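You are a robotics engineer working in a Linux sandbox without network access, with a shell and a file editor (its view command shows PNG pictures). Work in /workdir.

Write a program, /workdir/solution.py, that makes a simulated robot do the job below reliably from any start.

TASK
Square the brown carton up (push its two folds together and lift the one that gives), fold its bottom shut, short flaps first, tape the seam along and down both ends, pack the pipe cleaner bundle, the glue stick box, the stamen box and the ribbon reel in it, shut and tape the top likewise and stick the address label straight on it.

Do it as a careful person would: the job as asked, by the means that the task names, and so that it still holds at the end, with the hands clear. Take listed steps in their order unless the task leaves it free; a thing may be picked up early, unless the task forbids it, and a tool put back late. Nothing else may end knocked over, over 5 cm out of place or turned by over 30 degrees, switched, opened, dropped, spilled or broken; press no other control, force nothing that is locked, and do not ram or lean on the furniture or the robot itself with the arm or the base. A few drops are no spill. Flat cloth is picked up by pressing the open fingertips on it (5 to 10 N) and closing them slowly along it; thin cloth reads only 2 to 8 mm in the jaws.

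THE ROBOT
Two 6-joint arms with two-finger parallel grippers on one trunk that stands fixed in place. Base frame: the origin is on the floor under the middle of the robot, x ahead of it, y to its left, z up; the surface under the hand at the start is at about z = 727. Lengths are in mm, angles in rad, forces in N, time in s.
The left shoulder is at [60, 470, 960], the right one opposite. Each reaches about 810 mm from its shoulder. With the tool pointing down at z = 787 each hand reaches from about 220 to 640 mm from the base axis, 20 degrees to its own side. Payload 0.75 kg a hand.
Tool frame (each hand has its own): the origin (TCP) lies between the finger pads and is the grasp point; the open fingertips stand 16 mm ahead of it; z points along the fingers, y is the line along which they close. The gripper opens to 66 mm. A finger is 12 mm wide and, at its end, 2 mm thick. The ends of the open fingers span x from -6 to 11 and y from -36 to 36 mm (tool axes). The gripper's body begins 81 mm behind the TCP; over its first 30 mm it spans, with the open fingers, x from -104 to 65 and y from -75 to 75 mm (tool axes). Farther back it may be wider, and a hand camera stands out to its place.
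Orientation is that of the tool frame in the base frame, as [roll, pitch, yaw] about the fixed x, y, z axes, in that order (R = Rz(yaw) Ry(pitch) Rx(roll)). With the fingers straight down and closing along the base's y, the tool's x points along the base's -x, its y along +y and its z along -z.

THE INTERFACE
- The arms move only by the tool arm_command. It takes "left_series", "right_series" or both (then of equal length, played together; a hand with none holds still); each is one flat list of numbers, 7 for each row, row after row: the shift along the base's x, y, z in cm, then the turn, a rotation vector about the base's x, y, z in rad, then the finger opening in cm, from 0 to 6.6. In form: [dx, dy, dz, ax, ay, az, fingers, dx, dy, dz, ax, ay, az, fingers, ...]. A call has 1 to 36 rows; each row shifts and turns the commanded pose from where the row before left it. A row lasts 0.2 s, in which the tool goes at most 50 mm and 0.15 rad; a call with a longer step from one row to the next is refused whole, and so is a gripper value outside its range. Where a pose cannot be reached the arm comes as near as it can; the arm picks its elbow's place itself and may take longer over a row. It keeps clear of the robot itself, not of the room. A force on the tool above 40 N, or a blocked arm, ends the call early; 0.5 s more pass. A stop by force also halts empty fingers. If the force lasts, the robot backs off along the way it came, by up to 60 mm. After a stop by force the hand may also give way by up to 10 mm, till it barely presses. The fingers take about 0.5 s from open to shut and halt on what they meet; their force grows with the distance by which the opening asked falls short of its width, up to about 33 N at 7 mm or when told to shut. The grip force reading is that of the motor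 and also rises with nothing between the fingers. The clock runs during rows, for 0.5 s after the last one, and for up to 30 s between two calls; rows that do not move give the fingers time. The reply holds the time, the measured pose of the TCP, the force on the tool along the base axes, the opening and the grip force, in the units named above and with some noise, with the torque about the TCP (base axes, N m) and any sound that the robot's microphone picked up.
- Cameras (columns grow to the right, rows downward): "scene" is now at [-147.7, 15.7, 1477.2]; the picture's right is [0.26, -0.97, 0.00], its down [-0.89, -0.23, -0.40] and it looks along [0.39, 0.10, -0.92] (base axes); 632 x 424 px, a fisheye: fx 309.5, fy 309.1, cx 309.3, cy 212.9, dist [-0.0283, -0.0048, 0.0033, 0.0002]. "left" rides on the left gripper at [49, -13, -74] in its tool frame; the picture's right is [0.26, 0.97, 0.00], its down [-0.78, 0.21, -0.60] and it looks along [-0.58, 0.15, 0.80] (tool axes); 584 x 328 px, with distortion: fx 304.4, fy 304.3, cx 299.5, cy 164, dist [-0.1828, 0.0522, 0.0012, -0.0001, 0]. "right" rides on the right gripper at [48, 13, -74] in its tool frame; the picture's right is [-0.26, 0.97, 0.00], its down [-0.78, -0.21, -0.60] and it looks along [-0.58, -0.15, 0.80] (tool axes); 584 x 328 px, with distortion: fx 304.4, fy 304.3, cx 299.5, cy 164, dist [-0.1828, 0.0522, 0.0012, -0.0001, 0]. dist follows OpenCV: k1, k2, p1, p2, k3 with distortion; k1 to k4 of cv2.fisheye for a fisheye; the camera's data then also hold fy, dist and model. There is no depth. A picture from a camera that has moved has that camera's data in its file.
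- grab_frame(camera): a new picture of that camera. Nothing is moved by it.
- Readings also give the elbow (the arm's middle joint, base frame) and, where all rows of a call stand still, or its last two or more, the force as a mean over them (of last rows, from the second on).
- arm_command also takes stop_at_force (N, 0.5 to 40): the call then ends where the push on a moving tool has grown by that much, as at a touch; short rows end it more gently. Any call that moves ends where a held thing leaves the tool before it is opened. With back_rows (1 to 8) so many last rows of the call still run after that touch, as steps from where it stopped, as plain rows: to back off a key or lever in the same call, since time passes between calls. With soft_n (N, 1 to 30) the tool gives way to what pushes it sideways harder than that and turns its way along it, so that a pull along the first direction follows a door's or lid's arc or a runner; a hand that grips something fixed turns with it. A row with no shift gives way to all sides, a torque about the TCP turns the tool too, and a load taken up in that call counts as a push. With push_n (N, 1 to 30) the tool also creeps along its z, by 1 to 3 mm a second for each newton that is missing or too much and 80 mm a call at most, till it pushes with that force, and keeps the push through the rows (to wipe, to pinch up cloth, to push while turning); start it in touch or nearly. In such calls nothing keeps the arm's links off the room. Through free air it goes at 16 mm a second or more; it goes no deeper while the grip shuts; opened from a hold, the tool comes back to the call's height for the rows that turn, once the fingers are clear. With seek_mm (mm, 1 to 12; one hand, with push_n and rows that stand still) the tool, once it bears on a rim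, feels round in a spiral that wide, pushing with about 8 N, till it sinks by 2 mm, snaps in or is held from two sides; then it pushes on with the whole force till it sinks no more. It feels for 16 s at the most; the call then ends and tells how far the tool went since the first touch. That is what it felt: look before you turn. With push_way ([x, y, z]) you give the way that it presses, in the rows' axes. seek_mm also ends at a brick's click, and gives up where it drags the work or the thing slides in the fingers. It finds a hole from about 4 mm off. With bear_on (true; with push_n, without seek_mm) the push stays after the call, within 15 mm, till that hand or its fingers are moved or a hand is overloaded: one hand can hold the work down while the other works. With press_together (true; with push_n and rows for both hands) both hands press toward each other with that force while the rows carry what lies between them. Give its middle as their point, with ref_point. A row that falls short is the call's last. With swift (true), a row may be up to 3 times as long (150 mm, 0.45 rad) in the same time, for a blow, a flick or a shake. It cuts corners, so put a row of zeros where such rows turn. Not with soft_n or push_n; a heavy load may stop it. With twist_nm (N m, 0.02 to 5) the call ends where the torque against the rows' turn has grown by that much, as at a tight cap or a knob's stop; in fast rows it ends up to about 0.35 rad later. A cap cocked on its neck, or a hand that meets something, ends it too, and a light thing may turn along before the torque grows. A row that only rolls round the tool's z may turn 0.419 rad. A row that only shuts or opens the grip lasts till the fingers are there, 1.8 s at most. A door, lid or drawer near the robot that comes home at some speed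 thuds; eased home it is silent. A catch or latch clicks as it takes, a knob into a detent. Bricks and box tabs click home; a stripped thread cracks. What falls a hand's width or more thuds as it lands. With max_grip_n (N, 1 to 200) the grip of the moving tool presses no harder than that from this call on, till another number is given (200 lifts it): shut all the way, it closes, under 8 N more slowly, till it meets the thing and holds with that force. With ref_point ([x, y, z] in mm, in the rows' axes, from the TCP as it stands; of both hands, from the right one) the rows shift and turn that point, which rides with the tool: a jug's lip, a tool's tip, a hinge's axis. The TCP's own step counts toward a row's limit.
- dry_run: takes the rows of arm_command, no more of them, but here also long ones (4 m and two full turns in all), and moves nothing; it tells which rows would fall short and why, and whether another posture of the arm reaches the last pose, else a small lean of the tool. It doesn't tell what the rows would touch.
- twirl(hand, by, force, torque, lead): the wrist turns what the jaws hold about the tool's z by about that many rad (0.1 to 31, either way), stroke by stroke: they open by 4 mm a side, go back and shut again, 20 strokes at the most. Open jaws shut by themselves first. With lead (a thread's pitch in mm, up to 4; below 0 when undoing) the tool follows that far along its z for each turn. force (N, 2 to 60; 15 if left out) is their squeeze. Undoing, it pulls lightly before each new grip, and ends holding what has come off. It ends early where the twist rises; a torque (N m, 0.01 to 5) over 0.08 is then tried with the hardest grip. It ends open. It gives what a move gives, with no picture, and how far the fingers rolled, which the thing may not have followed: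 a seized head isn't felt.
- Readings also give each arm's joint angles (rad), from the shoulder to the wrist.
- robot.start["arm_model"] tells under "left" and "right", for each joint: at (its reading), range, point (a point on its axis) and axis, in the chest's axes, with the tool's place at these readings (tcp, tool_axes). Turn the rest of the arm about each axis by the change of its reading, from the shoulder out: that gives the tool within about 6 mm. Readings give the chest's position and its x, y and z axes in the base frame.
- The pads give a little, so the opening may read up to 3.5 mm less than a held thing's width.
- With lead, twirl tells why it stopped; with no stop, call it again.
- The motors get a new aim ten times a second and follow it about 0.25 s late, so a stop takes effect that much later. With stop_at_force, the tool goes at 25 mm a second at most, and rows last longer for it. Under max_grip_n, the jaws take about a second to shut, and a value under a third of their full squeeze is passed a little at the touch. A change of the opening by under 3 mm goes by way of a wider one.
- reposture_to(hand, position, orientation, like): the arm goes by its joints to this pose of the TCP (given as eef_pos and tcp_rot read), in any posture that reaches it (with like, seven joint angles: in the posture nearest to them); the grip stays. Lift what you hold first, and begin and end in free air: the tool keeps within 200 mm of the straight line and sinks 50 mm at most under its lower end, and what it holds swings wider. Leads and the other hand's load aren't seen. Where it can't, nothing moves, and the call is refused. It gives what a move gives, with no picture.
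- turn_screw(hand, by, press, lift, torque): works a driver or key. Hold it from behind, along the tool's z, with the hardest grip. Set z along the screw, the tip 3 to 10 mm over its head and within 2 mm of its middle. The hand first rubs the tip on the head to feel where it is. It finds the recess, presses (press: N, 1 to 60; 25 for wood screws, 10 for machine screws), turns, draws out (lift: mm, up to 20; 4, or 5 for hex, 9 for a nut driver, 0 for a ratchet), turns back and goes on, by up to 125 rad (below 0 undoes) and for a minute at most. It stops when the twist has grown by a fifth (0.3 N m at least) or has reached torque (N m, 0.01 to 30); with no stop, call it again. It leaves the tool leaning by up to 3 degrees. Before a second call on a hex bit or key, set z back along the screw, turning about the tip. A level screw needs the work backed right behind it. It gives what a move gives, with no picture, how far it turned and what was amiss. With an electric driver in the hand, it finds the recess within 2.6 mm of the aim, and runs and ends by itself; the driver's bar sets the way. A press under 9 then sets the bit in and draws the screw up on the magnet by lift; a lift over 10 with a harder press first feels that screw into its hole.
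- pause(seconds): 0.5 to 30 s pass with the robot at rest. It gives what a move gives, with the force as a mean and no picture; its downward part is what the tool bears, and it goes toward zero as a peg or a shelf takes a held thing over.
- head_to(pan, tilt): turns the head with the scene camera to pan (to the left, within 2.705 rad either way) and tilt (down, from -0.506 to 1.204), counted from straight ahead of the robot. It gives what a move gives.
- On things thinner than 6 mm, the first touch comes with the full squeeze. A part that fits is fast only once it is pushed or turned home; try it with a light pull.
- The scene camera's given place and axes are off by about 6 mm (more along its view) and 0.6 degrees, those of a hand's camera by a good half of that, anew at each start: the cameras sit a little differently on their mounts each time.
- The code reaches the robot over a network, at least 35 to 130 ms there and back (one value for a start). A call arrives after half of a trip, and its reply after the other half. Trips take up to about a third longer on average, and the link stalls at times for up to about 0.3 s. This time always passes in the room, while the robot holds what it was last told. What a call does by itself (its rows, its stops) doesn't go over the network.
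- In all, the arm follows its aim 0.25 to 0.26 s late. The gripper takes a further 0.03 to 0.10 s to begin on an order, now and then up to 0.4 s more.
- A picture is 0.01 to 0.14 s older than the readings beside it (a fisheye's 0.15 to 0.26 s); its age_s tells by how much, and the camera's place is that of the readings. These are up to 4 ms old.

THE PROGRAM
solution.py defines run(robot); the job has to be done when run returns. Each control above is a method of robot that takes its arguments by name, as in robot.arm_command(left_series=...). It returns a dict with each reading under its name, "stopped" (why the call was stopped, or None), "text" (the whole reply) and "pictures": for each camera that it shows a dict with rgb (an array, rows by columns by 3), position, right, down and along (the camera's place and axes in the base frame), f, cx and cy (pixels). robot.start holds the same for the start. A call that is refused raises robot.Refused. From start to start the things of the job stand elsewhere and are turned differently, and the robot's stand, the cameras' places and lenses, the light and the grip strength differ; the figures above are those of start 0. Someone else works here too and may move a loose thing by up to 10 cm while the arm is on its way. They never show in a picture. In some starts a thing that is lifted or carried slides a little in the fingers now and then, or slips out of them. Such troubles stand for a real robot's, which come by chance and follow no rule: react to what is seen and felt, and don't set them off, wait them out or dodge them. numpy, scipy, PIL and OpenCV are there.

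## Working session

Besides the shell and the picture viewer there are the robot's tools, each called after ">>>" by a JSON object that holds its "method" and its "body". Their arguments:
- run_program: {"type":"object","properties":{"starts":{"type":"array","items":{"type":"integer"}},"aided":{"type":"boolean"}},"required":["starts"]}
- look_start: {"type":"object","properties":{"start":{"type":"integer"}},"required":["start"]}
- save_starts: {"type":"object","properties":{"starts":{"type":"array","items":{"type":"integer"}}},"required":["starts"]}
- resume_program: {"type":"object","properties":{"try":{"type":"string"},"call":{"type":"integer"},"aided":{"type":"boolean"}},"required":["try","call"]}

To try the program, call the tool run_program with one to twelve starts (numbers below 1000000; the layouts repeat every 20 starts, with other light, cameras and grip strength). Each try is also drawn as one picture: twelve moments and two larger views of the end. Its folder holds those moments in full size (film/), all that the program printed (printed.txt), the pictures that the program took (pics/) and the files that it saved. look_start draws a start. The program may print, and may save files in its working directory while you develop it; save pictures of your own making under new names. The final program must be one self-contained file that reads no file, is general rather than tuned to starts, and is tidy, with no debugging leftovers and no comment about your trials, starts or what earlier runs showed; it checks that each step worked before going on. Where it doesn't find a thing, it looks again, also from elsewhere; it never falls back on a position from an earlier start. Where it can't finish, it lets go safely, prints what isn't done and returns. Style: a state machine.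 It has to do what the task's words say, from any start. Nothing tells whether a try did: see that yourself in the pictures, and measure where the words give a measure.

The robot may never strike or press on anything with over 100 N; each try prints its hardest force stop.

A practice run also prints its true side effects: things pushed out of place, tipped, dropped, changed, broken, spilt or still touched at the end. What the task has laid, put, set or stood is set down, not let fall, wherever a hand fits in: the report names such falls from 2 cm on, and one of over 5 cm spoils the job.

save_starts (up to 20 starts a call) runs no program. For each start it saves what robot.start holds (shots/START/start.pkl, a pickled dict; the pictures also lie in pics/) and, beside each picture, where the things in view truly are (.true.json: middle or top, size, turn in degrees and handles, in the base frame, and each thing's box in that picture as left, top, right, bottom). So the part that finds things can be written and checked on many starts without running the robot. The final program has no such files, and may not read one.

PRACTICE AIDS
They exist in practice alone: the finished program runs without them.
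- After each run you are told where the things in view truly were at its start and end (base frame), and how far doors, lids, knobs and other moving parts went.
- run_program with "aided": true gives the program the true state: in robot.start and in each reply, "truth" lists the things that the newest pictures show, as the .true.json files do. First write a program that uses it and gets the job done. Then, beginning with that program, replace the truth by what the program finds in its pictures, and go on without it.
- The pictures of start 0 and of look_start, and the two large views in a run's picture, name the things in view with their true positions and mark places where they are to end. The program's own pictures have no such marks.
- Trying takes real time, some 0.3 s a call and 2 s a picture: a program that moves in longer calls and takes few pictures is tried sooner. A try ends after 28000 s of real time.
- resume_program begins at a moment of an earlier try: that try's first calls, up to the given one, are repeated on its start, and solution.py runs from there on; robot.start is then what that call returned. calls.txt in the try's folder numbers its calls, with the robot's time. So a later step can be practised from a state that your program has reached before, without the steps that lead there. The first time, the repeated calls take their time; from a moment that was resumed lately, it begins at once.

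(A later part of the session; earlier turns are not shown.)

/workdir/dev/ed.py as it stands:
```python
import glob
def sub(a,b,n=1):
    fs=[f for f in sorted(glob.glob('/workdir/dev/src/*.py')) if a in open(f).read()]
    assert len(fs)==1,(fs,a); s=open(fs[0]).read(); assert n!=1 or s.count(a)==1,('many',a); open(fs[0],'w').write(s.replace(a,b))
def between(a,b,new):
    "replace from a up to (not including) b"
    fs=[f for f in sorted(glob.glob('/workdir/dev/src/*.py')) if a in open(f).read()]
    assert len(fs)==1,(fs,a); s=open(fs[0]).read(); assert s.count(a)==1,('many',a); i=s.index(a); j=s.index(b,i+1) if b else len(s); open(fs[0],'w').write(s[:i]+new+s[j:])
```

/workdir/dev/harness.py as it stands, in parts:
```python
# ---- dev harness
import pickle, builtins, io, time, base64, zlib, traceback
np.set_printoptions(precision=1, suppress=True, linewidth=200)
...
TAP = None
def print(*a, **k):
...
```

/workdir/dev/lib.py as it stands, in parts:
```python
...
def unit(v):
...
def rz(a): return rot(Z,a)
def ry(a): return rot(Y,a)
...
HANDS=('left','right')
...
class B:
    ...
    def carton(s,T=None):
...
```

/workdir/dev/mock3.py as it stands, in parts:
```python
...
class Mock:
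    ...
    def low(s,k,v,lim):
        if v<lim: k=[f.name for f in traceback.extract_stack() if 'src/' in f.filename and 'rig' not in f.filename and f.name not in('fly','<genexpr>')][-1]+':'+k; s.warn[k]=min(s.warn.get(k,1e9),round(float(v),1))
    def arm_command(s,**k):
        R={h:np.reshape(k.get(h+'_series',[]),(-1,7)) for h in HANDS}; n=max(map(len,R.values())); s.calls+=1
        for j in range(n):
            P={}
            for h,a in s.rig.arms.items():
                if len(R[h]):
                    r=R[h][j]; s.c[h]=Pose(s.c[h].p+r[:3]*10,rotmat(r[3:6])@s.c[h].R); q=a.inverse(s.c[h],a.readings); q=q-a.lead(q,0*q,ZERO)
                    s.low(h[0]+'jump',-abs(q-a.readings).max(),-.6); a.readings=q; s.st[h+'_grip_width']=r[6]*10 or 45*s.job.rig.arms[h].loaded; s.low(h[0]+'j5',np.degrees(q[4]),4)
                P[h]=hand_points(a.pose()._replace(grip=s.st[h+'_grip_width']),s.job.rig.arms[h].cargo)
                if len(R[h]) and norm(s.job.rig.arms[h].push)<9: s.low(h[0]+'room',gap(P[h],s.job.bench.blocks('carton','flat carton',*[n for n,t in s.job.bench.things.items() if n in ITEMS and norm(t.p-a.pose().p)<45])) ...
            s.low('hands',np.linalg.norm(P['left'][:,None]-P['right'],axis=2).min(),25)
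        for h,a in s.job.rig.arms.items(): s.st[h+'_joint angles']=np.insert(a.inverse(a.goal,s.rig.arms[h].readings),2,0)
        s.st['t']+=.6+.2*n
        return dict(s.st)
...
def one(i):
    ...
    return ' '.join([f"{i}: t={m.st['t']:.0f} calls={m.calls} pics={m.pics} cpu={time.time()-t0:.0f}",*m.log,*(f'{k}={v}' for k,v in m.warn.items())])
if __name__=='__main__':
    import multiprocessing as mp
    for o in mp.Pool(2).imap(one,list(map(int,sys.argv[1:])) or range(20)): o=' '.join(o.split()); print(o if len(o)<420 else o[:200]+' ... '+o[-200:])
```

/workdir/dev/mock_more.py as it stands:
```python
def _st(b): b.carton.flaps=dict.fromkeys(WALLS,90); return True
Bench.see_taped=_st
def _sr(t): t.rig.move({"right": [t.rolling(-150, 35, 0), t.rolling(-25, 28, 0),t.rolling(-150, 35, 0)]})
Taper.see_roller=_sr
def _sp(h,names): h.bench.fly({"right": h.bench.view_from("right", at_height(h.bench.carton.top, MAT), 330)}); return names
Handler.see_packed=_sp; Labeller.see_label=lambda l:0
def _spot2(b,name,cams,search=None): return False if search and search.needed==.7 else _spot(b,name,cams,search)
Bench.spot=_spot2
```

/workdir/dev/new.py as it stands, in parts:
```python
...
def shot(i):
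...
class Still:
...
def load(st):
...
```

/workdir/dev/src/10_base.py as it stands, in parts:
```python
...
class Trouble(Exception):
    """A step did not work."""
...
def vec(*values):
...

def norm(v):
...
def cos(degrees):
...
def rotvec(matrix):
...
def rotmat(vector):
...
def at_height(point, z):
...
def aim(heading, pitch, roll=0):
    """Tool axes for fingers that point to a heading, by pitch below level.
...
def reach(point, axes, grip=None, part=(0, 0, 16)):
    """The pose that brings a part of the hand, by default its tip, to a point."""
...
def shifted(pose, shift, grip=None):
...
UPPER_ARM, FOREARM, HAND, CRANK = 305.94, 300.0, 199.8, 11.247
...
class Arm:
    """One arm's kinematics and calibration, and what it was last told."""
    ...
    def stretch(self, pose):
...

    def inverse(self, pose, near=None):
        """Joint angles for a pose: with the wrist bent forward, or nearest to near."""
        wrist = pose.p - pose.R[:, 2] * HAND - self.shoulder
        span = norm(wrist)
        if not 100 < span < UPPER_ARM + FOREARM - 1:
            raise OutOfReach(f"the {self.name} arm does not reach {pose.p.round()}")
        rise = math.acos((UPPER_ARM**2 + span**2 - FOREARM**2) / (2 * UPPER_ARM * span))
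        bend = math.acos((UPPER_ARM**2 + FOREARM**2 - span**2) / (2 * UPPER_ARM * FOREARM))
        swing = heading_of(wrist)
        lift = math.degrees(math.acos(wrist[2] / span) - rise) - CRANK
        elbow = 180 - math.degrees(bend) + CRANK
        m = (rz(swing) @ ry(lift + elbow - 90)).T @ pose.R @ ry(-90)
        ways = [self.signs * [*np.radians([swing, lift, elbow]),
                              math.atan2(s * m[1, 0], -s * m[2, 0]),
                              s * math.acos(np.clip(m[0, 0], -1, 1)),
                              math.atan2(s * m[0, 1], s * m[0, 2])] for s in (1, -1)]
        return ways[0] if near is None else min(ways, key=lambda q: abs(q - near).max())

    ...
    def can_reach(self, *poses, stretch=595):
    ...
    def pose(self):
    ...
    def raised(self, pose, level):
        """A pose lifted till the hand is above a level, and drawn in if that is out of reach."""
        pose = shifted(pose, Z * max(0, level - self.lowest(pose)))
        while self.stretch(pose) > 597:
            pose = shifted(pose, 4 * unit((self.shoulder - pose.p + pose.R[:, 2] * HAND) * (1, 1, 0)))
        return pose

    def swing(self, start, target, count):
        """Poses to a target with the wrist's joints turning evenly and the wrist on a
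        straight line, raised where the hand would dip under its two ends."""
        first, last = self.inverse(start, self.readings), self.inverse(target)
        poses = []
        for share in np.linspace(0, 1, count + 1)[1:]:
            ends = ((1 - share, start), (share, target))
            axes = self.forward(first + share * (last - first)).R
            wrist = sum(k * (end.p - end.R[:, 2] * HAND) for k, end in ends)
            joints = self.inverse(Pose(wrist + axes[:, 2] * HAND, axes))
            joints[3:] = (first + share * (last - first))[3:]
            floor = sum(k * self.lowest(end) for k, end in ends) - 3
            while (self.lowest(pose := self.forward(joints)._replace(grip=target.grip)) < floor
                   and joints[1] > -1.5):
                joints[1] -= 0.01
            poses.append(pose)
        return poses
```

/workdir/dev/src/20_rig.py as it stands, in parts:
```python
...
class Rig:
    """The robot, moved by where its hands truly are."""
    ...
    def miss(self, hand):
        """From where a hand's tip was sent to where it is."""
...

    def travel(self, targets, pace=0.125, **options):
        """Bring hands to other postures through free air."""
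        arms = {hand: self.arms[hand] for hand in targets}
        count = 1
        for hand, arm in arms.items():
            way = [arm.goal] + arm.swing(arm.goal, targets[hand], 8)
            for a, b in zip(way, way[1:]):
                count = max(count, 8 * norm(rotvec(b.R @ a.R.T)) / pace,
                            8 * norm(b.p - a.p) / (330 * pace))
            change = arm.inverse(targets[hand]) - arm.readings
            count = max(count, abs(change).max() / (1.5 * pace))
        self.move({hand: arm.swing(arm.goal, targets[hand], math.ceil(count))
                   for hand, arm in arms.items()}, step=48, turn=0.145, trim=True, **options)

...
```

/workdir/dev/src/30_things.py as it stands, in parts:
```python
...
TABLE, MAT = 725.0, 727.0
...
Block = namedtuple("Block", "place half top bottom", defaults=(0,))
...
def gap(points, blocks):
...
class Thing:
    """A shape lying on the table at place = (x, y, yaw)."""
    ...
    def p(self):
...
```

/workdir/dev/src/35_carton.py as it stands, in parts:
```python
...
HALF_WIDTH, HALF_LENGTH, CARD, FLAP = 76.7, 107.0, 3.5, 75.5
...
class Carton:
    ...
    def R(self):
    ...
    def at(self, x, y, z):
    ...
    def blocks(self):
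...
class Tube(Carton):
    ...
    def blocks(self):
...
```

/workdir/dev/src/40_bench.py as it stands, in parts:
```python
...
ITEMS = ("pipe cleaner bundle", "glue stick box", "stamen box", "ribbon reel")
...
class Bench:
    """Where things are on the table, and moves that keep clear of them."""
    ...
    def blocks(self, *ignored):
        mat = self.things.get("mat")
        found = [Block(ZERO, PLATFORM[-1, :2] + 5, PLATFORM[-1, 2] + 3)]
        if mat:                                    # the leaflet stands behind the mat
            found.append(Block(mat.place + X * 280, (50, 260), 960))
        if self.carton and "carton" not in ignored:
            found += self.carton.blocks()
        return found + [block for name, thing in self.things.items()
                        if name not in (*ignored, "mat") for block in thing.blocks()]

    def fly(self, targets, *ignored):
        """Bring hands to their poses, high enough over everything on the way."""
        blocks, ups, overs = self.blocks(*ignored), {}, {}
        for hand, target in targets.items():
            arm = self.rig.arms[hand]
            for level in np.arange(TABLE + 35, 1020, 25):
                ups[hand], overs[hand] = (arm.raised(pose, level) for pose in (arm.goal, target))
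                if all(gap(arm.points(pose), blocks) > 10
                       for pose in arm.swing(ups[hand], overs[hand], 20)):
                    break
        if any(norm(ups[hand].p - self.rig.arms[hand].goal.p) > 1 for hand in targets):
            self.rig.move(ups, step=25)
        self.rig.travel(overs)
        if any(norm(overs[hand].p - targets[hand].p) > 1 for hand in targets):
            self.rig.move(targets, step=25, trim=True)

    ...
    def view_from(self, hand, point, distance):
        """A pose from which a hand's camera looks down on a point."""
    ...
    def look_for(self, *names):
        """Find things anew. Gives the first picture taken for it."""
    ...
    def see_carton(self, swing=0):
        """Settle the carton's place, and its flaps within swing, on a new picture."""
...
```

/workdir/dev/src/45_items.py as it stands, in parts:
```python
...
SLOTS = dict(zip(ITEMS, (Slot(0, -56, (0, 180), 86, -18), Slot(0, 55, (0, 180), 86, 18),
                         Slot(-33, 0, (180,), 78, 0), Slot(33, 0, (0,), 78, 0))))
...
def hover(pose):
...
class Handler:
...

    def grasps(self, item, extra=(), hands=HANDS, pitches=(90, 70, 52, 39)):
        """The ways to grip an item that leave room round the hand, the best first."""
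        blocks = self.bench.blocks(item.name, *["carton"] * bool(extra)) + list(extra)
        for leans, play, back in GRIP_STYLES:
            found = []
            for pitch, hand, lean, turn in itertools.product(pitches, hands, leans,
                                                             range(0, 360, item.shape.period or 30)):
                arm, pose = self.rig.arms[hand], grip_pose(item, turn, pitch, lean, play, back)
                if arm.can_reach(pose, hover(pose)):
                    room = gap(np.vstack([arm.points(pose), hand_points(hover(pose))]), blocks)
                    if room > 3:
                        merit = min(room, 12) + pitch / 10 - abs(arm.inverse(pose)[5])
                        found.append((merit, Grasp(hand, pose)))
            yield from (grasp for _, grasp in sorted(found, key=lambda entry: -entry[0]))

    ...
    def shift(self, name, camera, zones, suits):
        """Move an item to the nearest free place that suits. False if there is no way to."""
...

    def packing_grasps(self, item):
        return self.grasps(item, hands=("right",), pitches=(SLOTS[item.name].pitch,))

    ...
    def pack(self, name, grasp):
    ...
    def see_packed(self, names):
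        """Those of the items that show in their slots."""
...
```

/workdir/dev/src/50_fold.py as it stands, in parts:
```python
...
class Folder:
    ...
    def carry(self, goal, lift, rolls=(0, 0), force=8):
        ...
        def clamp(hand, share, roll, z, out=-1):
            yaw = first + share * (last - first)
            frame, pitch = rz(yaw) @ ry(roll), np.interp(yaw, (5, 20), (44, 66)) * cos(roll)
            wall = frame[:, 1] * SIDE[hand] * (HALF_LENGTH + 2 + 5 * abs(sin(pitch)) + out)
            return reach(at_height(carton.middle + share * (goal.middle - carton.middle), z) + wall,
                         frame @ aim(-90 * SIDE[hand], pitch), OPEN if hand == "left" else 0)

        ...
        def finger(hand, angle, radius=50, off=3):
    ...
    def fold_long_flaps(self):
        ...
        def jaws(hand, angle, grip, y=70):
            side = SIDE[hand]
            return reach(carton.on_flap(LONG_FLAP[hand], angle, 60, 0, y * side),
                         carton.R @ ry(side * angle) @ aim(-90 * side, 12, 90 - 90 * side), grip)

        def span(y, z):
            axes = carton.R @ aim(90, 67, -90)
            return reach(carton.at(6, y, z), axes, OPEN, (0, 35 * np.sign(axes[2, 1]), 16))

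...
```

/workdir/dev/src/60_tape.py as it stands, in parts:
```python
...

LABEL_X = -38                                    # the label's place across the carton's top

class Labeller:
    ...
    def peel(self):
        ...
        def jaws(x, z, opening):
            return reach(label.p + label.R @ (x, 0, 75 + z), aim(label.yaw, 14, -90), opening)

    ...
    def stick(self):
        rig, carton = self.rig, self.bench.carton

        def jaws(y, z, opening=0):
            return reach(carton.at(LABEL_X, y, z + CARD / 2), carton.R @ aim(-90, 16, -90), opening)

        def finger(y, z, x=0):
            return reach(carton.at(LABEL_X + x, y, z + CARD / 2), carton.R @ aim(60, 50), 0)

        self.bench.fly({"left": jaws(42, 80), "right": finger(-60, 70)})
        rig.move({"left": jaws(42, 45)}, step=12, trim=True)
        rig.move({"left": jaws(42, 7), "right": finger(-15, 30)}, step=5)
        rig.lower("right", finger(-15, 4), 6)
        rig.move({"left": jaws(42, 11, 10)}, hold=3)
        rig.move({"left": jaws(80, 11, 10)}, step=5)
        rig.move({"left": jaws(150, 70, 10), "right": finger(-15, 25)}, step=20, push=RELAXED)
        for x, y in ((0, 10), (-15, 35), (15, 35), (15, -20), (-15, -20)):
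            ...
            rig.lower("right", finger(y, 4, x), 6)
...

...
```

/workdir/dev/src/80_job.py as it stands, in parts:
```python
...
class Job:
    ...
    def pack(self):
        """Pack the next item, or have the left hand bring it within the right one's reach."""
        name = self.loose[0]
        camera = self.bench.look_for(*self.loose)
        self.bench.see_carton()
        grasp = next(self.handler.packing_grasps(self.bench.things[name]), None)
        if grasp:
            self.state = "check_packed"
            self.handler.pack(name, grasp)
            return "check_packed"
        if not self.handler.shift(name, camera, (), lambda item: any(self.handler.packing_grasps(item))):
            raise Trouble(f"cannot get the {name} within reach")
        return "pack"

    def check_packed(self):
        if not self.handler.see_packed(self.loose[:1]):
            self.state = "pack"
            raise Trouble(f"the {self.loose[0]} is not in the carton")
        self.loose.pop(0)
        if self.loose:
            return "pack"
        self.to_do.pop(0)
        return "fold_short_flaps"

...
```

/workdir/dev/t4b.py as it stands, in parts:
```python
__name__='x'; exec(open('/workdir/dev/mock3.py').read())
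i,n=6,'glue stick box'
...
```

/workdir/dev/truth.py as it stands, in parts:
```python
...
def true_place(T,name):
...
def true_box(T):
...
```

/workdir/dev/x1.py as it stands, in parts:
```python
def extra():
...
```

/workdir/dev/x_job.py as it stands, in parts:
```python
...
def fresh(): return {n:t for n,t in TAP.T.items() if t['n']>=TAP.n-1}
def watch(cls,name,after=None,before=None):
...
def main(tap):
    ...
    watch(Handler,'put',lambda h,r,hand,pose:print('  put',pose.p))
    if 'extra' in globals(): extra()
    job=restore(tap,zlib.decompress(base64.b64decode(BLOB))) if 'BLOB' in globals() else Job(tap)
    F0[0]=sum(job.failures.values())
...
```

```bash
cd /workdir/dev; cat > /tmp/e.py <<'EOF'
exec(open('/workdir/dev/ed.py').read())
sub("aim(-90 * side, 12, 90 - 90 * side), grip)","aim(-90 * side, 12, 180), grip)")
sub("""carton.R @ aim(90, 67, -90)
            return reach(carton.at(6, y, z)""","""carton.R @ aim(90, 67, -76)
            return reach(carton.at(13, y, z)""")
EOF
python3 /tmp/e.py; sed -i "s/k=\[f.name for f in traceback/k=[f.name+str(f.lineno) for f in traceback/; s/not in('fly','<genexpr>')/not in('fly','<genexpr>','roll')/; s/len(o)<420 else o\[:200\]+' ... '+o\[-200:\]/len(o)<620 else o[:200]+' ... '+o[-400:]/" mock3.py; export OMP_NUM_THREADS=1; python3 mock3.py 16 7; cat ok_tape.py
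```

```text
16: t=944 calls=382 pics=67 cpu=14 drag-1[-20 0]>[ 421 -180 -3] glue>[340 115 0] stam>[340 115 180] ribb>[400 85 45] ribb>[400 85 0] fetch58:rroom=-12.0 fetch63:rjump=-0.6 tape130:hands=21.0 tape131:hands=5.4 tape132:hands=6.5 tape134:hands=23.7 tape147:hands=21.9 carry165:ljump=-0.7 pick62:rroom=1.9 pick63:rroom=-17.3 carry170:lroom=1.9 peel176:lroom=-7.0 peel177:lroom=-4.3 stick196:lroom=-16.5 stick197:lroom=-10.2
7: t=916 calls=366 pics=60 cpu=12 pipe>[310 145 0] drag-1[-60 80]>[ 364 -294 3] pipe>[265 145 45] fetch58:rroom=-11.8 tape130:hands=20.3 tape131:hands=5.3 tape132:hands=3.9 tape147:hands=21.7 carry165:ljump=-1.0 pick62:rroom=1.9 pick63:rroom=-17.6 peel176:lroom=-6.4 peel177:lroom=-1.9 stick196:lroom=-16.5 stick197:lroom=-9.6
def main(b):
    W=A(382.5,-152,853); H=43; M=rz(H); refit(b); b.sync('right'); b.grip={'left':66,'right':0}
    c=W+Z*52.8
    g=lambda y,z,psi:gunp(c+M@A(0,y,z),gunR(H,psi))
    RL=M@aim(-90,55,0); hold=lambda y,z:at(c+M@A(0,y,z),RL,TIP,66)
    b.goal['left']=hold(60,4)[:2]; b.cmd=CMD; b.push['left']=-12*Z
    def st(F=None,**k):
        b.move(quiet=True,**k,**({} if F is None else {'push':{'right':M@F}})); o,G=true_gun(b); print(b.n,'F',b.F('right')@M,'roller',(o-c)@M,'tilt',(tr(b.last,'blue tape gun')or{}).get('tilt'))
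        return (o-c)@M
    st(right=g(-135,-52,0))
    st(4*Y,right=g(-121,-52,0),step=4,hold=2)
    st(4*Y,right=g(-121,-8,0),step=6)
    st(2*Y,right=g(-121,2,0),step=3,rows=3)
    st(right=[g(-118,18,0),g(-95,18,0)],step=4)
    st(right=g(-92,12.5,0),step=3)
    st(2*Y-8*Z,right=g(-90,12.5,0),rows=4)
    if st(right=g(-60,12.5,5),step=6)[1]<-100: return
    st(right=g(0,12.5,10),step=8); b.pic('left')
    R2=aim(-100,35,-90); side=lambda z:at(c+M@A(55,20,z),R2,TIP,0)
    b.move(left=hold(60,40),push={'left':0*Z},step=12,quiet=True)
    b.move(left=at(c+M@A(70,70,50),RL,TIP,0),quiet=True); b.jmove(left=side(40),quiet=True); b.move(left=side(2),step=8,push={'left':-12*Z}); b.carton()
    st(right=g(50,12.5,25),step=8)
    st(right=g(98,12.5,40),step=8)
    st(1*Y,right=g(105,12.5,45),rows=4)
    st(right=[g(124,12.5,50),g(124,-8,55)],step=4)
    st(-4*Y,right=g(121,-10,55),rows=4)
    st(-4*Y,right=g(121,-52,55),step=5); b.carton()
    for psi in(35,20):
        st(-3*Y,right=g(121+(35-psi)*.4,-52,psi),step=6)
    st(-2*Y,right=g(127,-70,20),step=6)
    st(0*Y,right=g(150,-70,20),step=6)
    st(right=[g(160,-40,10),g(160,60,0),g(-130,80,0)],step=20); b.carton(); b.pic('scene')
```

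```bash
cd /workdir/dev; python3 - <<'EOF'
s=open('mock3.py').read()
a=s.index("                if len(R[h]) and norm(s.job"); b=s.index("            s.low('hands'")
s=s[:a]+"""                if len(R[h]) and norm(s.job.rig.arms[h].push)<7:
                    B=s.job.bench; fixed=B.blocks('carton',*B.things)
                    for n,bl in [('plat',fixed[:1]),('leaf',fixed[1:])]+[(n,t.blocks()) for n,t in B.things.items() if n not in('mat','flat carton') and not(n in ITEMS and norm(t.p-a.pose().p)<60) and not(n=='tape gun' and 'gun' in s.job.state)]:
                        s.low(h[0]+'-'+n[:4],gap(P[h],bl),2)
"""+s[b:]
s=s.replace("s.low('hands',np.linalg.norm(P['left'][:,None]-P['right'],axis=2).min(),25)","s.low('hands',np.linalg.norm(P['left'][:,None]-P['right'],axis=2).min(),0 if s.job.state=='check_tape' else 25)").replace("s.st['t']+=.6+.2*n","s.st['t']+=.6+.2*max(map(len,R.values()))")
open('mock3.py','w').write(s)
EOF
export OMP_NUM_THREADS=1; time python3 mock3.py
```

```text
0: t=977 calls=394 pics=65 cpu=15 pipe>[370 175 0] drag1[ 0 120]>[ 356 -181 -23] drag-1[ 40 -40]>[ 377 -214 -14] drag1[-40 0]>[ 352 -217 -7] pipe>[355 10 45] stam>[250 115 270] carry165:ljump=-1.0 spread_long_flaps252:r-leaf=-31.3 spread_long_flaps254:r-leaf=-20.3 pack129:r-plat=-0.9 tape120:r-leaf=-2.9 peel174:l-plat=-0.2 peel176:l-labe=-6.9 peel177:l-labe=-5.1 peel177:l-plat=0.3 stick196:l-plat=-16.5 stick197:l-plat=-9.6
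1: t=877 calls=334 pics=61 cpu=15 pipe>[400 85 0] ribb>[295 -50 0] drag1[-80 100]>[ 439 -252 -3] ribb>[295 -35 0] FAIL stick_label: the left arm would run into a joint's stop move:131<travel:175<fly:52<peel:173<stick_label:240 carry165:ljump=-1.0
2: t=1005 calls=397 pics=64 cpu=16 pipe>[340 100 270] stam>[250 205 0] drag1[-40 100]>[ 366 -193 -13] drag-1[20 0]>[ 378 -192 -10] drag1[-20 0]>[ 366 -193 -7] stam>[355 100 0] carry165:ljump=-1.0 spread_long_flaps252:r-leaf=-31.3 spread_long_flaps254:r-leaf=-20.3 pack129:r-plat=-9.7 tape120:r-leaf=-2.9 peel176:l-labe=-6.9 peel177:l-labe=-6.5 peel177:l-plat=1.9 stick196:l-plat=-16.5 stick197:l-plat=-9.6
3: t=913 calls=362 pics=61 cpu=12 drag-1[-20 40]>[ 437 -233 -8] stam>[340 115 0] ribb>[445 55 90] carry165:ljump=-1.0 peel176:l-labe=-6.7 peel177:l-labe=-3.2 stick196:l-plat=-16.5 stick197:l-plat=-9.6
4: t=982 calls=402 pics=71 cpu=15 drag-1[20 0]>[ 464 -178 20] drag-1[ 0 40]>[ 458 -140 22] pipe>[415 85 0] glue>[400 85 180] stam>[295 130 90] ribb>[280 145 45] ribb>[280 145 0] fetch63:rjump=-0.9 put_back68:rjump=-0.9 carry165:ljump=-0.7 carry170:l-plat=1.9 peel176:l-labe=-6.8 peel177:l-labe=-4.1 stick196:l-plat=-16.5 stick197:l-plat=-10.2
5: t=901 calls=358 pics=59 cpu=11 drag1[-60 40]>[ 434 -268 4] drag-1[20 20]>[ 445 -249 8] ribb>[400 85 90] carry165:ljump=-1.0 peel176:l-labe=-6.3 peel177:l-labe=-2.9 stick196:l-plat=-16.5 stick197:l-plat=-9.6
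6: t=432 calls=163 pics=37 cpu=13 pipe>[340 160 180] drag1[-60 60]>[ 403 -263 4] pipe>None FAIL pack: cannot get the pipe cleaner bundle within reach pack:224 carry165:ljump=-1.0
7: t=916 calls=366 pics=60 cpu=12 pipe>[310 145 0] drag-1[-60 80]>[ 364 -294 3] pipe>[265 145 45] carry165:ljump=-1.0 pick62:r-plat=1.9 pick63:r-plat=1.9 peel176:l-labe=-6.4 peel177:l-labe=-1.9 stick196:l-plat=-16.5 stick197:l-plat=-9.6
8: t=929 calls=376 pics=66 cpu=17 pipe>[400 40 180] glue>[370 100 0] stam>[295 130 90] ribb>[400 85 0] fetch63:rjump=-0.6 carry165:ljump=-0.7 carry170:l-plat=1.9 peel176:l-labe=-6.6 peel177:l-labe=-5.5 stick196:l-plat=-16.5 stick197:l-plat=-10.2
9: t=983 calls=404 pics=68 cpu=16 pipe>[460 160 180] drag-1[20 0]>[ 344 -280 3] drag-1[ 0 20]>[ 344 -260 3] drag-1[ 0 40]>[ 343 -220 4] pipe>[340 -5 225] stam>[250 115 270] ribb>[340 115 0] carry165:ljump=-1.0 spread_long_flaps252:r-leaf=-31.3 spread_long_flaps254:r-leaf=-20.3 pick62:r-glue=1.7 tape120:r-leaf=-2.9 peel174:l-plat=-1.5 peel176:l-labe=-6.9 peel177:l-labe=-6.2 peel177:l-plat=-0.3 stick196:l-plat=-16.5 stick197:l-plat=-9.6
10: t=928 calls=376 pics=63 cpu=12 drag1[-80 0]>[ 418 -276 6] drag-1[-20 0]>[ 406 -276 3] drag-1[-40 0]>[ 382 -276 -3] stam>[295 130 180] ribb>[370 100 270] carry165:ljump=-1.0 peel174:l-plat=-1.9 peel176:l-labe=-7.0 peel177:l-labe=-6.2 peel177:l-plat=-0.4 stick196:l-plat=-16.5 stick197:l-plat=-9.6
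11: t=966 calls=391 pics=68 cpu=16 drag-1[ 0 40]>[ 443 -121 24] drag-1[ 0 20]>[ 440 -102 26] pipe>[355 115 0] glue>[340 115 0] stam>[295 130 0] ribb>[340 115 0] fetch63:rjump=-1.0 put_back68:rjump=-0.8 carry165:ljump=-0.7 carry170:l-plat=1.9 peel176:l-labe=-5.6 peel177:l-labe=-5.8 peel177:l-plat=0.2 stick196:l-plat=-16.5 stick197:l-plat=-10.2
12: t=931 calls=376 pics=65 cpu=12 ribb>[550 25 0] glue>[310 115 0] stam>[400 85 180] ribb>[475 10 0] carry165:ljump=-1.0 pick62:l-labe=1.1 peel176:l-labe=-6.5 peel177:l-labe=-5.3 stick196:l-plat=-16.5 stick197:l-plat=-9.6
13: t=934 calls=376 pics=63 cpu=14 drag1[-120 0]>[ 426 -275 15] drag-1[-20 0]>[ 414 -273 12] drag-1[-40 -20]>[ 391 -290 4] stam>[325 115 0] ribb>[460 40 135] carry165:ljump=-1.0 peel176:l-labe=-6.3 peel177:l-labe=0.8 stick196:l-plat=-16.5 stick197:l-plat=-9.6
14: t=896 calls=354 pics=57 cpu=18 pipe>[400 85 180] drag-1[20 40]>[ 351 -291 -7] carry165:ljump=-1.0 peel176:l-labe=-6.2 peel177:l-labe=0.7 stick196:l-plat=-16.5 stick197:l-plat=-9.6
15: t=927 calls=371 pics=62 cpu=14 drag-1[-40 -20]>[ 359 -291 3] drag1[20 0]>[ 371 -292 0] glue>[400 85 0] stam>[370 100 0] carry165:ljump=-1.0 peel176:l-labe=-6.6 peel177:l-labe=-4.2 stick196:l-plat=-16.5 stick197:l-plat=-9.6
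16: t=944 calls=382 pics=67 cpu=24 drag-1[-20 0]>[ 421 -180 -3] glue>[340 115 0] stam>[340 115 180] ribb>[400 85 45] ribb>[400 85 0] fetch63:rjump=-0.6 carry165:ljump=-0.7 carry170:l-plat=1.9 peel176:l-labe=-7.0 peel177:l-labe=-4.3 stick196:l-plat=-16.5 stick197:l-plat=-10.2
17: t=913 calls=358 pics=60 cpu=17 pipe>[265 -5 270] drag1[-20 60]>[ 420 -269 3] ribb>[445 55 0] carry165:ljump=-1.0 peel176:l-labe=-6.6 peel177:l-labe=1.3 stick196:l-plat=-16.5 stick197:l-plat=-9.6
18: t=883 calls=347 pics=57 cpu=14 pipe>[280 70 0] drag1[-40 40]>[ 350 -310 -4] carry165:ljump=-1.0 peel176:l-labe=-6.1 peel177:l-labe=-0.8 stick196:l-plat=-16.5 stick197:l-plat=-9.6
19: t=930 calls=372 pics=64 cpu=25 drag-1[-20 -20]>[ 370 -224 0] pipe>[325 25 180] stam>[400 85 90] ribb>[400 85 180] square112:l-pipe=0.9 square113:l-pipe=0.7 carry165:ljump=-0.7 carry170:l-plat=1.9 peel176:l-labe=-6.7 peel177:l-labe=-5.1 stick196:l-plat=-16.5 stick197:l-plat=-10.2
real	2m45.785s
user	5m11.767s
sys	0m1.873s
```

```bash
cd /workdir/dev; sed -n 129p src/45_items.py; sed -n '173p;196p' src/60_tape.py; cat ok_turn.py; cat > /tmp/d1.py <<'EOF'
import sys
A=sys.argv[1:]; sys.argv=['x']
src=open('/workdir/dev/mock3.py').read().replace("if __name__=='__main__':","if 0:")
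exec(src)
_r=Arm.row
def row(a,pose,j,b,p):
    st=[f.name+str(f.lineno) for f in traceback.extract_stack()]
    if a.name==A[1] and all(any(s.startswith(k) for s in st) for k in A[2:]): print(np.degrees(j).round().astype(int),pose.p.round(),end=' | ')
    return _r(a,pose,j,b,p)
Arm.row=row
print(one(int(A[0]))[-100:])
EOF
export OMP_NUM_THREADS=1; python3 /tmp/d1.py 7 left turn_over carry165 | tr -s ' ' & python3 - <<'EOF'
import json
for i in (0,2,16):
    for t in json.load(open(f'/workdir/shots/{i}/pics/000_scene.true.json'))['things']:
        if 'leaf' in t['name'] or 'card' in t['name'] or 'instr' in t['name']: print(i,t)
print([t['name'] for t in json.load(open(f'/workdir/shots/0/pics/000_scene.true.json'))['things']])
EOF
wait
```

```text
        self.bench.fly({"right": above})
        bench.fly({"left": jaws(-85, 25, 30)})
        rig.move({"left": jaws(80, 11, 10)}, step=5)
def main(b):
    holding(b); b.cmd=CMD; b.grip={'left':0,'right':0}; b.push['left']=-12*Z
    G=rz(9.4); o=A(609.3,-537.3,754)
    b.move(left=(b.goal['left'][0]+Z*60,None,66),push={'left':0*Z},quiet=True)
    b.jmove(right=gunp(o+Z*80,G@ry(45)),quiet=True); b.move(right=gunp(o+Z*45,G),step=15,quiet=True); gun(b)
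    b.load['right']=(2*Z,b.load['right'][1]); b.move(right=gunp(o,G),step=5); gun(b)
    b.move(right=gunp(o,G,50),hold=3,quiet=True); b.load['right']=(0*Z,0*Z); b.soft['right'][:]=1; b.tip['right']=A(*TIP)
    b.move(right=gunp(o+Z*130,G,50),quiet=True); print(tr(b.last,'blue tape gun'))
    def both(c,gap,yw,pitch=50,phi=0,dz=0):
        M=rz(yw)@ry(phi)
        return dict(left=at(c+M@A(0,108.8+6*math.sin(math.radians(abs(pitch)))+gap,dz),M@aim(-90,pitch,0),TIP,66),right=at(c+M@A(0,-108.8-6*math.sin(math.radians(abs(pitch)))-gap,dz),M@aim(90,pitch,0),TIP,66))
    def seq(L): return {h:[d[h] for d in L] for h in HANDS}
    c=A(383,-154,853); W=A(385,-150,853)
    b.move(right=(b.goal['right'][0]+Z*150,None,66),quiet=True)
    b.jmove(**both(c+Z*110,50,43),quiet=True); b.move(**both(c,30,43),quiet=True); b.move(**both(c,-2,43),step=8,quiet=True)
    b.move(**seq([both(c+(W-c)*k,-2,43*(1-k),50-30*k*k,0,-8*k) for k in np.linspace(0,1,9)[1:]]),step=10,quiet=True); b.carton()
    b.move(**both(W,-1,0,20,0,-8),push={'left':-4*Y,'right':4*Y},rows=4); b.carton()
    b.move(**both(W+Z*45,-1,0,20,0,-8),step=12,quiet=True); b.carton()
    for ks in((15,30,45,60,75,90),(105,120,135,150,165,180)):
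        b.move(**seq([both(W+Z*45,-1,0,20*math.cos(math.radians(p))**3,p,-8) for p in ks])); b.carton()
    U=A(385,-150,780)
    b.move(**both(U+Z*20,-1,0,-20,180,-8),step=15,quiet=True); b.move(**both(U,-1,0,-20,180,-8),step=5); b.carton()
    b.move(**both(U,-1,0,-20,180,-8),push={h:0*Y for h in HANDS},rows=4,quiet=True)
    b.move(**seq([both(U,30,0,-20,180,-8),both(U+Z*200,60,0,-20,180,-8)]),step=20,quiet=True); b.carton(); b.pic('scene')
    def lf(h,a,r=55,o=4):
        s=-1 if h=='left' else 1; t=math.radians(a)
        return at(U+A(s*(76.7+r*math.sin(t)-o*math.cos(t)),-s*25,51+r*math.cos(t)+o*math.sin(t)),(aim(-100,45,-90) if s<0 else aim(80,45,90)),TIP,0)
    b.jmove(**{h:lf(h,-10,110) for h in HANDS},quiet=True)
    b.move(**{h:lf(h,-15,60) for h in HANDS},step=12,quiet=True)
    for a in((0,20,40),(60,80),(100,),(115,)):
        t=math.radians(a[-1]); b.move(**{h:[lf(h,x) for x in a] for h in HANDS},step=8,push={h:4*A(s*math.cos(t),0,-math.sin(t)) for h,s in(('left',-1),('right',1))}); b.carton()
    b.pic('scene')
    b.move(**{h:[lf(h,x) for x in(90,70,50,30,10)]+[lf(h,0,130)] for h in HANDS},step=12,push={h:0*Z for h in HANDS},quiet=True); b.carton(); b.pic('scene')
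0 {'name': 'carton leaflet', 'centre': [689.0, -287.0, 858.0], 'size': [420.0, 193.0, 265.0], 'yaw': -92.0, 'tilt': 0, 'foot_top_z': [725.0, 990.0], 'box': [382, 28, 535, 156]}
['pipe cleaner bundle', 'brown carton inside', 'glue stick box', 'stamen box', 'ribbon reel', 'address label', 'brown carton left wall', 'brown carton left top flap', 'brown carton left bottom flap', 'brown carton front top flap', 'brown carton front bottom flap', 'brown carton back wall', 'brown carton back top flap', 'brown carton back bottom flap', 'label feeder', 'carton leaflet']
[ 53 36 77 47 38 -62] [354. -77. 919.] | [ 52 37 75 50 42 -61] [355. -77. 919.] | [ 51 38 73 53 46 -60] [356. -77. 919.] | [ 50 40 72 58 49 -61] [357. -77. 918.] | [ 49 41 71 62 51 -61] [358. -76. 918.] | [ 48 42 71 66 54 -60] [358. -76. 917.] | [ 47 43 71 71 55 -61] [359. -76. 916.] | [ 46 44 72 76 57 -61] [359. -76. 915.] | [ 46 45 73 81 58 -61] [359. -76. 914.] | [ 45 46 75 87 59 -62] [359. -75. 913.] | [ 45 46 77 93 59 -63] [359. -75. 912.] | [ 45 46 79 98 60 -63] [359. -75. 911.] | [ 46 46 82 104 60 -64] [358. -75. 911.] | [ 46 46 85 111 60 -64] [357. -75. 910.] | [ 47 46 87 117 61 -64] [357. -75. 909.] | [ 48 45 90 123 60 -64] [356. -76. 909.] | [ 49 45 93 129 59 -63] [355. -76. 909.] | [ 51 44 95 136 58 -63] [354. -76. 908.] | [ 52 43 98 142 56 -62] [352. -76. 909.] | [ 54 41 99 147 54 -60] [351. -76. 909.] | [ 55 40 101 153 51 -59] [350. -76. 909.] | [ 57 38 102 158 47 -57] [350. -76. 910.] | [ 58 37 103 162 42 -55] [349. -76. 911.] | [ 60 35 103 167 38 -53] [348. -76. 911.] | [ 60 34 102 169 32 -50] [348. -76. 912.] | [ 61 32 101 171 26 -47] [348. -76. 913.] | [ 62 31 100 174 20 -44] [348. -76. 914.] | [ 61 30 98 170 14 -36] [348. -76. 915.] | [ 61 30 96 158 8 -21] [348. -77. 916.] | [ 61 30 94 110 4 31] [349.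 -77. 917.] | [60 30 92 58 7 86] [349. -77. 918.] | [ 59 30 89 44 13 104] [350. -77. 918.] | [ 58 31 86 39 19 112] [351. -77. 919.] | [ 57 32 84 41 24 114] [352. -77. 919.] | [ 56 33 81 42 29 116] [353. -77. 919.] | [ 55 34 79 44 34 118] [354. -77. 920.] | pick63:r-plat=1.9 peel176:l-labe=-6.4 peel177:l-labe=-1.9 stick196:l-plat=-16.5 stick197:l-plat=-9.6
```

```bash
cd /workdir/dev; export OMP_NUM_THREADS=1; python3 - <<'EOF'
exec(open('new.py').read())
a=Arm('left',vec(60,470,960))
for i in range(20):
    s,T=shot(i); l=Thing('label',true_place(T,'label'))
    jaws=lambda x,z:reach(l.p + l.R @ (x, 0, 75 + z), aim(l.yaw, 14, -90), 0)
    b=Bench(Rig(Still(i)))
    print(i,l.place,*(np.degrees(a.inverse(p))[3:].round() for p in (b.view_from('left',l.p+75*Z,230),jaws(-33,0),jaws(-116,8),jaws(-120,110))))
EOF
cat ok_label.py
```

```text
0 [465.  23.  -6.] [   7.   36. -166.] [-104.   63. -126.] [ -97.   69. -122.] [ -92.   68. -135.]
def main(b):
    def lab():
        t=tr(b.last,'address label'); print('    label',t and {k:v for k,v in t.items() if k in('centre','yaw','tilt','foot_top_z')})
    R=aim(0,14,-90); p=lambda x,z,g:at(A(x,145,z),R,TIP,g)
    b.move(left=(b.goal['left'][0]+A(-60,150,20),None,30),quiet=True)
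    b.jmove(left=p(480,850,30),quiet=True); b.move(left=p(495,803,30),free=True,quiet=True); b.pic('left')
    b.move(left=p(523,800,30),step=6); b.pic('left')
    b.move(left=p(523,800,0),hold=4); lab()
    for x,z in((510,801),(480,803),(440,806),(420,900)):
        b.move(left=p(x,z,0),step=6 if z<850 else 20); lab()
    b.pic('left'); b.pic('scene')
    c=A(383,-154,905.8); M=rz(43); RL=M@aim(-90,16,-90); q=lambda y,z,g:at(c+M@A(-38,y,z),RL,TIP,g)
    RR=M@aim(60,50,0); r=lambda y,z,x=-38,g=0:at(c+M@A(x,y,z),RR,TIP,g)
    b.move(left=p(400,990,0),right=(A(412,-537,1020),None,66),quiet=True)
    b.jmove(left=q(40,60,0),right=r(-50,60,g=66),quiet=True); lab(); b.pic('right')
    for y,z in((42,25),(42,12),(42,4)):
        b.move(left=q(y,z,0),step=5); lab()
    b.pic('right')
    b.move(right=r(-15,25),quiet=True); b.move(right=r(-15,4),step=5,push={'right':-6*Z},hold=2); lab()
    b.move(left=q(42,9,10),hold=3); lab()
    b.move(left=q(80,9,10),step=5); lab(); b.pic('scene')
    b.move(left=q(150,60,66),right=r(-50,60,g=66),push={'right':0*Z}); lab(); b.pic('right'); b.pic('scene')Traceback (most recent call last):
  File "<stdin>", line 7, in <module>
  File "<stdin>", line 7, in <genexpr>
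  File "/workdir/dev/src/10_base.py", line 199, in inverse
    raise OutOfReach(f"the {self.name} arm does not reach {pose.p.round()}")
OutOfReach: the left arm does not reach [514.   8. 804.]
```

```bash
cd /workdir/dev; export OMP_NUM_THREADS=1; python3 - <<'EOF'
exec(open('new.py').read())
a=Arm('left',vec(60,470,960))
for i in range(20):
    s,T=shot(i); l=Thing('label',true_place(T,'label'))
    jaws=lambda x,z:reach(l.p + l.R @ (x, 0, 75 + z), aim(l.yaw-25, 14, -90), 0)
    b=Bench(Rig(Still(i)))
    print(i,l.place.astype(int),round(a.stretch(jaws(-33,0))),*(np.degrees(a.inverse(p))[3:].round().astype(int) for p in (jaws(-33,0),jaws(-120,110))))
EOF
```

```text
0 [465  23  -6] 402 [-144   54 -105] [-127   52 -118]
1 [559  26  22] 527 [-102   56 -139] [ -90   63 -150]
2 [478  71  11] 413 [-122   59 -114] [-104   61 -129]
3 [557  93  -2] 409 [-157   51 -100] [-141   48 -111]
4 [590 221   3] 365 [-171   57  -93] [-158   51 -100]
5 [553  54   2] 442 [-142   49 -110] [-126   49 -122]
6 [468  52   0] 393 [-138   57 -106] [-119   56 -120]
7 [513 -22   3] 485 [-124   48 -123] [-109   51 -135]
8 [583 149  15] 423 [-135   54 -111] [-117   54 -124]
9 [456  45   0] 394 [-135   58 -107] [-116   57 -122]
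10 [456  47  -1] 389 [-138   58 -106] [-118   56 -120]
11 [481 233  -3] 268 [-174   75  -90] [-157   61  -96]
12 [518 145  -3] 346 [-163   61  -95] [-147   54 -104]
13 [610  63 -26] 464 [150  43 -72] [152  42 -73]
14 [554  23 -24] 441 [168  45 -83] [173  42 -86]
15 [530  61   1] 421 [-143   52 -107] [-126   51 -120]
16 [556 145   0] 377 [-161   56  -97] [-146   51 -107]
17 [556  -5   0] 485 [-136   43 -118] [-121   45 -129]
18 [501 -27 -11] 452 [-151   45 -106] [-136   44 -117]
19 [557 117   8] 411 [-141   54 -107] [-123   52 -120]
```

```bash
cd /workdir/dev; cat > /tmp/e.py <<'EOF'
exec(open('/workdir/dev/ed.py').read())
# wrist branch
sub('''    def inverse(self, pose, near=None):
        """Joint angles for a pose: with the wrist bent forward, or nearest to near."""''',
'''    def inverse(self, pose, near=None, bend=1):
        """Joint angles for a pose: nearest to near, else with the wrist bent forward (1) or back."""''')
sub("math.atan2(s * m[0, 1], s * m[0, 2])] for s in (1, -1)]","math.atan2(s * m[0, 1], s * m[0, 2])] for s in (bend, -bend)]")
sub("def swing(self, start, target, count):","def swing(self, start, target, count, bend):")
sub("self.inverse(start, self.readings), self.inverse(target)","self.inverse(start, self.readings), self.inverse(target, bend=bend)")
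sub("def travel(self, targets, pace=0.125, **options):","def travel(self, targets, bend=1, pace=0.125, **options):")
sub("arm.swing(arm.goal, targets[hand], 8)","arm.swing(arm.goal, targets[hand], 8, bend)")
sub("arm.inverse(targets[hand]) - arm.readings","arm.inverse(targets[hand], bend=bend) - arm.readings")
sub("targets[hand], math.ceil(count))","targets[hand], math.ceil(count), bend)")
sub("def fly(self, targets, *ignored):","def fly(self, targets, *ignored, bend=1):")
sub("arm.swing(ups[hand], overs[hand], 20)","arm.swing(ups[hand], overs[hand], 20, bend)")
sub("self.rig.travel(overs)","self.rig.travel(overs, bend)")
sub("""            pose = shifted(pose, 4 * unit((self.shoulder - pose.p + pose.R[:, 2] * HAND) * (1, 1, 0)))""",
"""            wrist = pose.p - pose.R[:, 2] * HAND
            pose = shifted(pose, 4 * unit(at_height(self.shoulder + 240 * X - wrist, 0)))""")
# leaflet
sub("""        if mat:                                    # the leaflet stands behind the mat
            found.append(Block(mat.place + X * 280, (50, 260), 960))""",
"""        if mat:                                    # the leaflet leans back behind the mat
            found += [Block(mat.place + X * x, (50, 260), top) for x, top in ((280, 830), (350, 990))]""")
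# turn-over
sub("""            frame, pitch = rz(yaw) @ ry(roll), np.interp(yaw, (5, 20), (44, 66)) * cos(roll)
""","""            frame = rz(yaw) @ ry(roll)
            pitch = np.interp(yaw, (5, 20), (44, 66)) * np.interp(roll, (0, 90, 165, 180), (1, 0, -0.3, -1))
""")
# label
sub("LABEL_X = -38                                    # the label's place across the carton's top",
"LABEL_X = 38                                     # the label's place across the carton's top\nLABEL_HEADING = -25                              # that of the fingers, from the label's length")
sub("aim(label.yaw, 14, -90), opening)","label.R @ aim(LABEL_HEADING, 14, -90), opening)")
sub("""bench.fly({"left": jaws(-85, 25, 30)})""","""bench.fly({"left": jaws(-85, 25, 30)}, bend=-1)""")
sub("carton.R @ aim(-90, 16, -90), opening)","carton.R @ aim(LABEL_HEADING - 90, 16, -90), opening)")
sub("""        self.bench.fly({"left": jaws(42, 80), "right": finger(-60, 70)})
""","""        self.bench.fly({"right": finger(-60, 70)})
        self.bench.fly({"left": jaws(42, 80)}, bend=-1)
""")
# grasp margin
sub("def grasps(self, item, extra=(), hands=HANDS, pitches=(90, 70, 52, 39)):","def grasps(self, item, extra=(), hands=HANDS, pitches=(90, 70, 52, 39), margin=0):")
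sub("range(0, 360, item.shape.period or 30)):\n                arm, pose","range(0, 360, item.shape.period or 15)):\n                arm, pose")
sub("if arm.can_reach(pose, hover(pose)):","if arm.can_reach(pose, hover(pose), stretch=595 - 2 * margin):")
sub("if room > 3:","if room > 3 + margin:")
sub("""    def packing_grasps(self, item):
        return self.grasps(item, hands=("right",), pitches=(SLOTS[item.name].pitch,))""",
"""    def packing_grasps(self, item, margin=0):
        return self.grasps(item, (), ("right",), (SLOTS[item.name].pitch,), margin)""")
between('''        name = self.loose[0]
        camera = self.bench.look_for(*self.loose)''','''        if self.loose:''','''        camera = self.bench.look_for(*self.loose)
        self.bench.see_carton()
        for _ in self.loose:
            name = self.loose[0]
            grasp = next(self.handler.packing_grasps(self.bench.things[name]), None)
            if grasp:
                self.state = "check_packed"
                self.handler.pack(name, grasp)
                return "check_packed"
            if self.handler.shift(name, camera, (), lambda item: any(self.handler.packing_grasps(item, 6))):
                return "pack"
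            self.loose.append(self.loose.pop(0))
        raise Trouble("cannot get any item within the right hand's reach")

    def check_packed(self):
        if not self.handler.see_packed(self.loose[:1]):
            self.state = "pack"
            raise Trouble(f"the {self.loose[0]} is not in the carton")
        self.loose.pop(0)
''')
EOF
python3 /tmp/e.py; export OMP_NUM_THREADS=1; sed -i "s/and not(n=='tape gun' and 'gun' in s.job.state)/and not(n=='tape gun' and 'gun' in s.job.state) and not(n=='label' and s.job.state=='stick_label')/" mock3.py; python3 mock3.py 1 6 2 16; cat >> x_job.py <<'EOF'
def true_gun():
    t=fresh().get('blue tape gun'); return t
EOF
grep -n "def true_gun" -A8 lib.py
```

```text
1: t=0 calls=0 pics=0 cpu=0 FAIL survey: the left arm would run into a joint's stop move:131<travel:175<fly:52<park:61<viewpoints:78<look_for:107<survey:77
6: t=0 calls=0 pics=0 cpu=0 FAIL survey: the left arm does not reach [ 348. 34. 1021.] inverse:199<move:129<travel:175<fly:52<park:61<viewpoints:78<look_for:107<survey:77
2: t=0 calls=0 pics=0 cpu=0 FAIL survey: the left arm does not reach [ 348. 41. 1031.] inverse:199<move:129<travel:175<fly:52<park:61<viewpoints:78<look_for:107<survey:77
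16: t=0 calls=0 pics=0 cpu=0 FAIL survey: the left arm would run into a joint's stop move:131<travel:175<fly:52<park:61<viewpoints:78<look_for:107<survey:77
179:def true_gun(b):
180-    t=tr(b.last,'blue tape gun'); p,R=b.pose('right'); G=R@GRASP[1].T
181-    if not t or 'MOCK' in globals(): return p-G@GRASP[0],G
182-    c,h=np.array(t['centre']),np.array(t['handles'][0]); v=np.cross(G@unit([93,17.7,0]),unit(c-h)); G=rm(v)@G
183-    return (c+h)/2-G@A(-187.5,41.15,0),G
184-def refit(b):
185-    o,G=true_gun(b); p,R=b.pose('right'); GRASP[:]=[(p-o)@G,G.T@R]; holding(b)
```

```bash
cd /workdir/dev; cat > /tmp/e.py <<'EOF'
exec(open('/workdir/dev/ed.py').read())
sub("        bend = math.acos((UPPER_ARM**2 + FOREARM**2","        crook = math.acos((UPPER_ARM**2 + FOREARM**2")
sub("180 - math.degrees(bend) + CRANK","180 - math.degrees(crook) + CRANK")
s=open('/workdir/dev/x_job.py').read()
s=s[:s.index("def true_gun():")]+'''def true_gun(taper):
    t=TAP.T.get('blue tape gun'); P=taper.rig.arms['right'].pose(); G=P.R@taper.grip.R.T; own=P.p-G@taper.grip.p
    if not t or t['n']<TAP.n: return own,own*np.nan
    c,h=np.array(t['centre']),np.array(t['handles'][0]); G=rotmat(np.cross(G@unit([93,17.7,0]),unit(c-h)))@G
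    return own,(c+h)/2-G@vec(-187.5,41.15,0)
'''
s=s.replace("""    if 'extra' in globals(): extra()
""","""    def rolled(rig,r,paths,**k):
        if 'right' in paths and sys._getframe(2).f_code.co_name in('roll','see_roller') and rig.arms['right'].loaded:
            c=job.bench.carton; own,true=((p-c.at(0,0,CARD/2))@c.R for p in true_gun(job.taper))
            print('  roller',own,'true',true,'miss',rig.miss('right')@c.R,'F',(vec(*rig.reply['right_contact_force'])@c.R).round(),'box',true_box(fresh())-c.place)
    if globals().get('ROLL'): watch(Rig,'move',rolled)
    watch(Taper,'see_roller',lambda t,r:print('  grip',t.grip.p-GUN_GRIP.p,np.degrees(rotvec(t.grip.R@GUN_GRIP.R.T))[1].round(1)))
    def packed(h,r,names):
        c=h.bench.carton
        print('  packed',r,*[(n[:4],(vec(*t['centre'])-at_height(c.top,MAT))@c.R,round(t['yaw']-c.place[2]),t['tilt']) for n,t in fresh().items() if n in ITEMS and norm(vec(*t['centre'])-c.middle)<130])
    watch(Handler,'see_packed',packed)
    watch(Labeller,'see_label',lambda l,r:print('  label',r,{k:v for k,v in TAP.T.get('address label',{}).items() if k in('centre','yaw','tilt','foot_top_z')},l.bench.carton.place))
    if 'extra' in globals(): extra()
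""")
open('/workdir/dev/x_job.py','w').write(s)
EOF
python3 /tmp/e.py; sed -i 's/^import pickle, builtins/import sys, pickle, builtins/' harness.py; sed -i "s/('fails=','tmax=')/('fails=','tmax=','roll=')/" bld; export OMP_NUM_THREADS=1; python3 mock3.py 1 6 2 16; ./bld fails=2 tmax=620 roll=1
```

```text
1: t=949 calls=373 pics=62 cpu=27 pipe>[400 85 0] ribb>[295 -50 0] drag1[-80 100]>[ 439 -252 -3] ribb>[295 -35 0] peel174:lj5=-60.5 peel175:lj5=-59.5 peel176:lj5=-57.8 peel177:lj5=-55.9 peel178:lj5=-63.2 peel179:lj5=-63.1 stick193:lj5=-60.0 stick194:lj5=-26.9 stick195:lj5=-30.6 stick197:lj5=-29.9 stick198:lj5=-35.7 stick199:lj5=-37.0 park61:lj5=-31.3
6: t=936 calls=373 pics=63 cpu=42 pipe>[340 160 180] drag1[-60 60]>[ 403 -263 4] pipe>None glue>None pipe>[310 130 225] glue>[370 55 0] shift106:l-labe=-5.7 peel174:lj5=-60.1 peel175:lj5=-60.0 peel176:lj5=-59.0 peel177:lj5=-57.1 peel178:lj5=-63.8 peel178:l-plat=0.7 peel179:lj5=-62.1 stick193:lj5=-52.3 stick194:lj5=-26.9 stick195:lj5=-30.6 stick197:lj5=-29.9 stick198:lj5=-35.7 stick199:lj5=-37.0 park61:lj5=-31.3
2: t=1005 calls=397 pics=64 cpu=30 pipe>[340 100 270] stam>[250 205 0] drag1[-40 100]>[ 366 -193 -13] drag-1[20 0]>[ 378 -192 -10] drag1[-20 0]>[ 366 -193 -7] stam>[355 100 0] pack129:r-plat=-9.7 peel174:lj5=-62.3 peel175:lj5=-61.9 peel176:lj5=-60.9 peel177:lj5=-59.3 peel178:lj5=-65.2 peel178:l-plat=0.9 peel179:lj5=-64.1 stick193:lj5=-57.9 stick194:lj5=-26.9 stick195:lj5=-30.6 stick197:lj5=-29.9 stick198:lj5=-35.7 stick199:lj5=-37.0 park61:lj5=-31.3
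16: t=925 calls=373 pics=64 cpu=25 drag-1[-20 0]>[ 421 -180 -3] glue>[325 115 0] stam>[325 115 180] ribb>[400 70 45] fetch63:rjump=-0.6 carry171:l-plat=1.9 peel174:lj5=-59.4 peel175:lj5=-59.4 peel176:lj5=-58.2 peel177:lj5=-55.6 peel178:lj5=-64.9 peel179:lj5=-62.5 stick193:lj5=-48.0 stick194:lj5=-33.1 stick195:lj5=-37.2 stick197:lj5=-36.5 stick198:lj5=-41.9 stick199:lj5=-42.5 park61:lj5=-36.3
```

```bash
cd /workdir/dev; sed -i "s/s.low(h\[0\]+'j5',np.degrees(q\[4\]),4)/s.low(h[0]+'j5',abs(np.degrees(q[4])),0)/" mock3.py; ./bld fails=2 tmax=1100 roll=1
```

```text
(no output)
```

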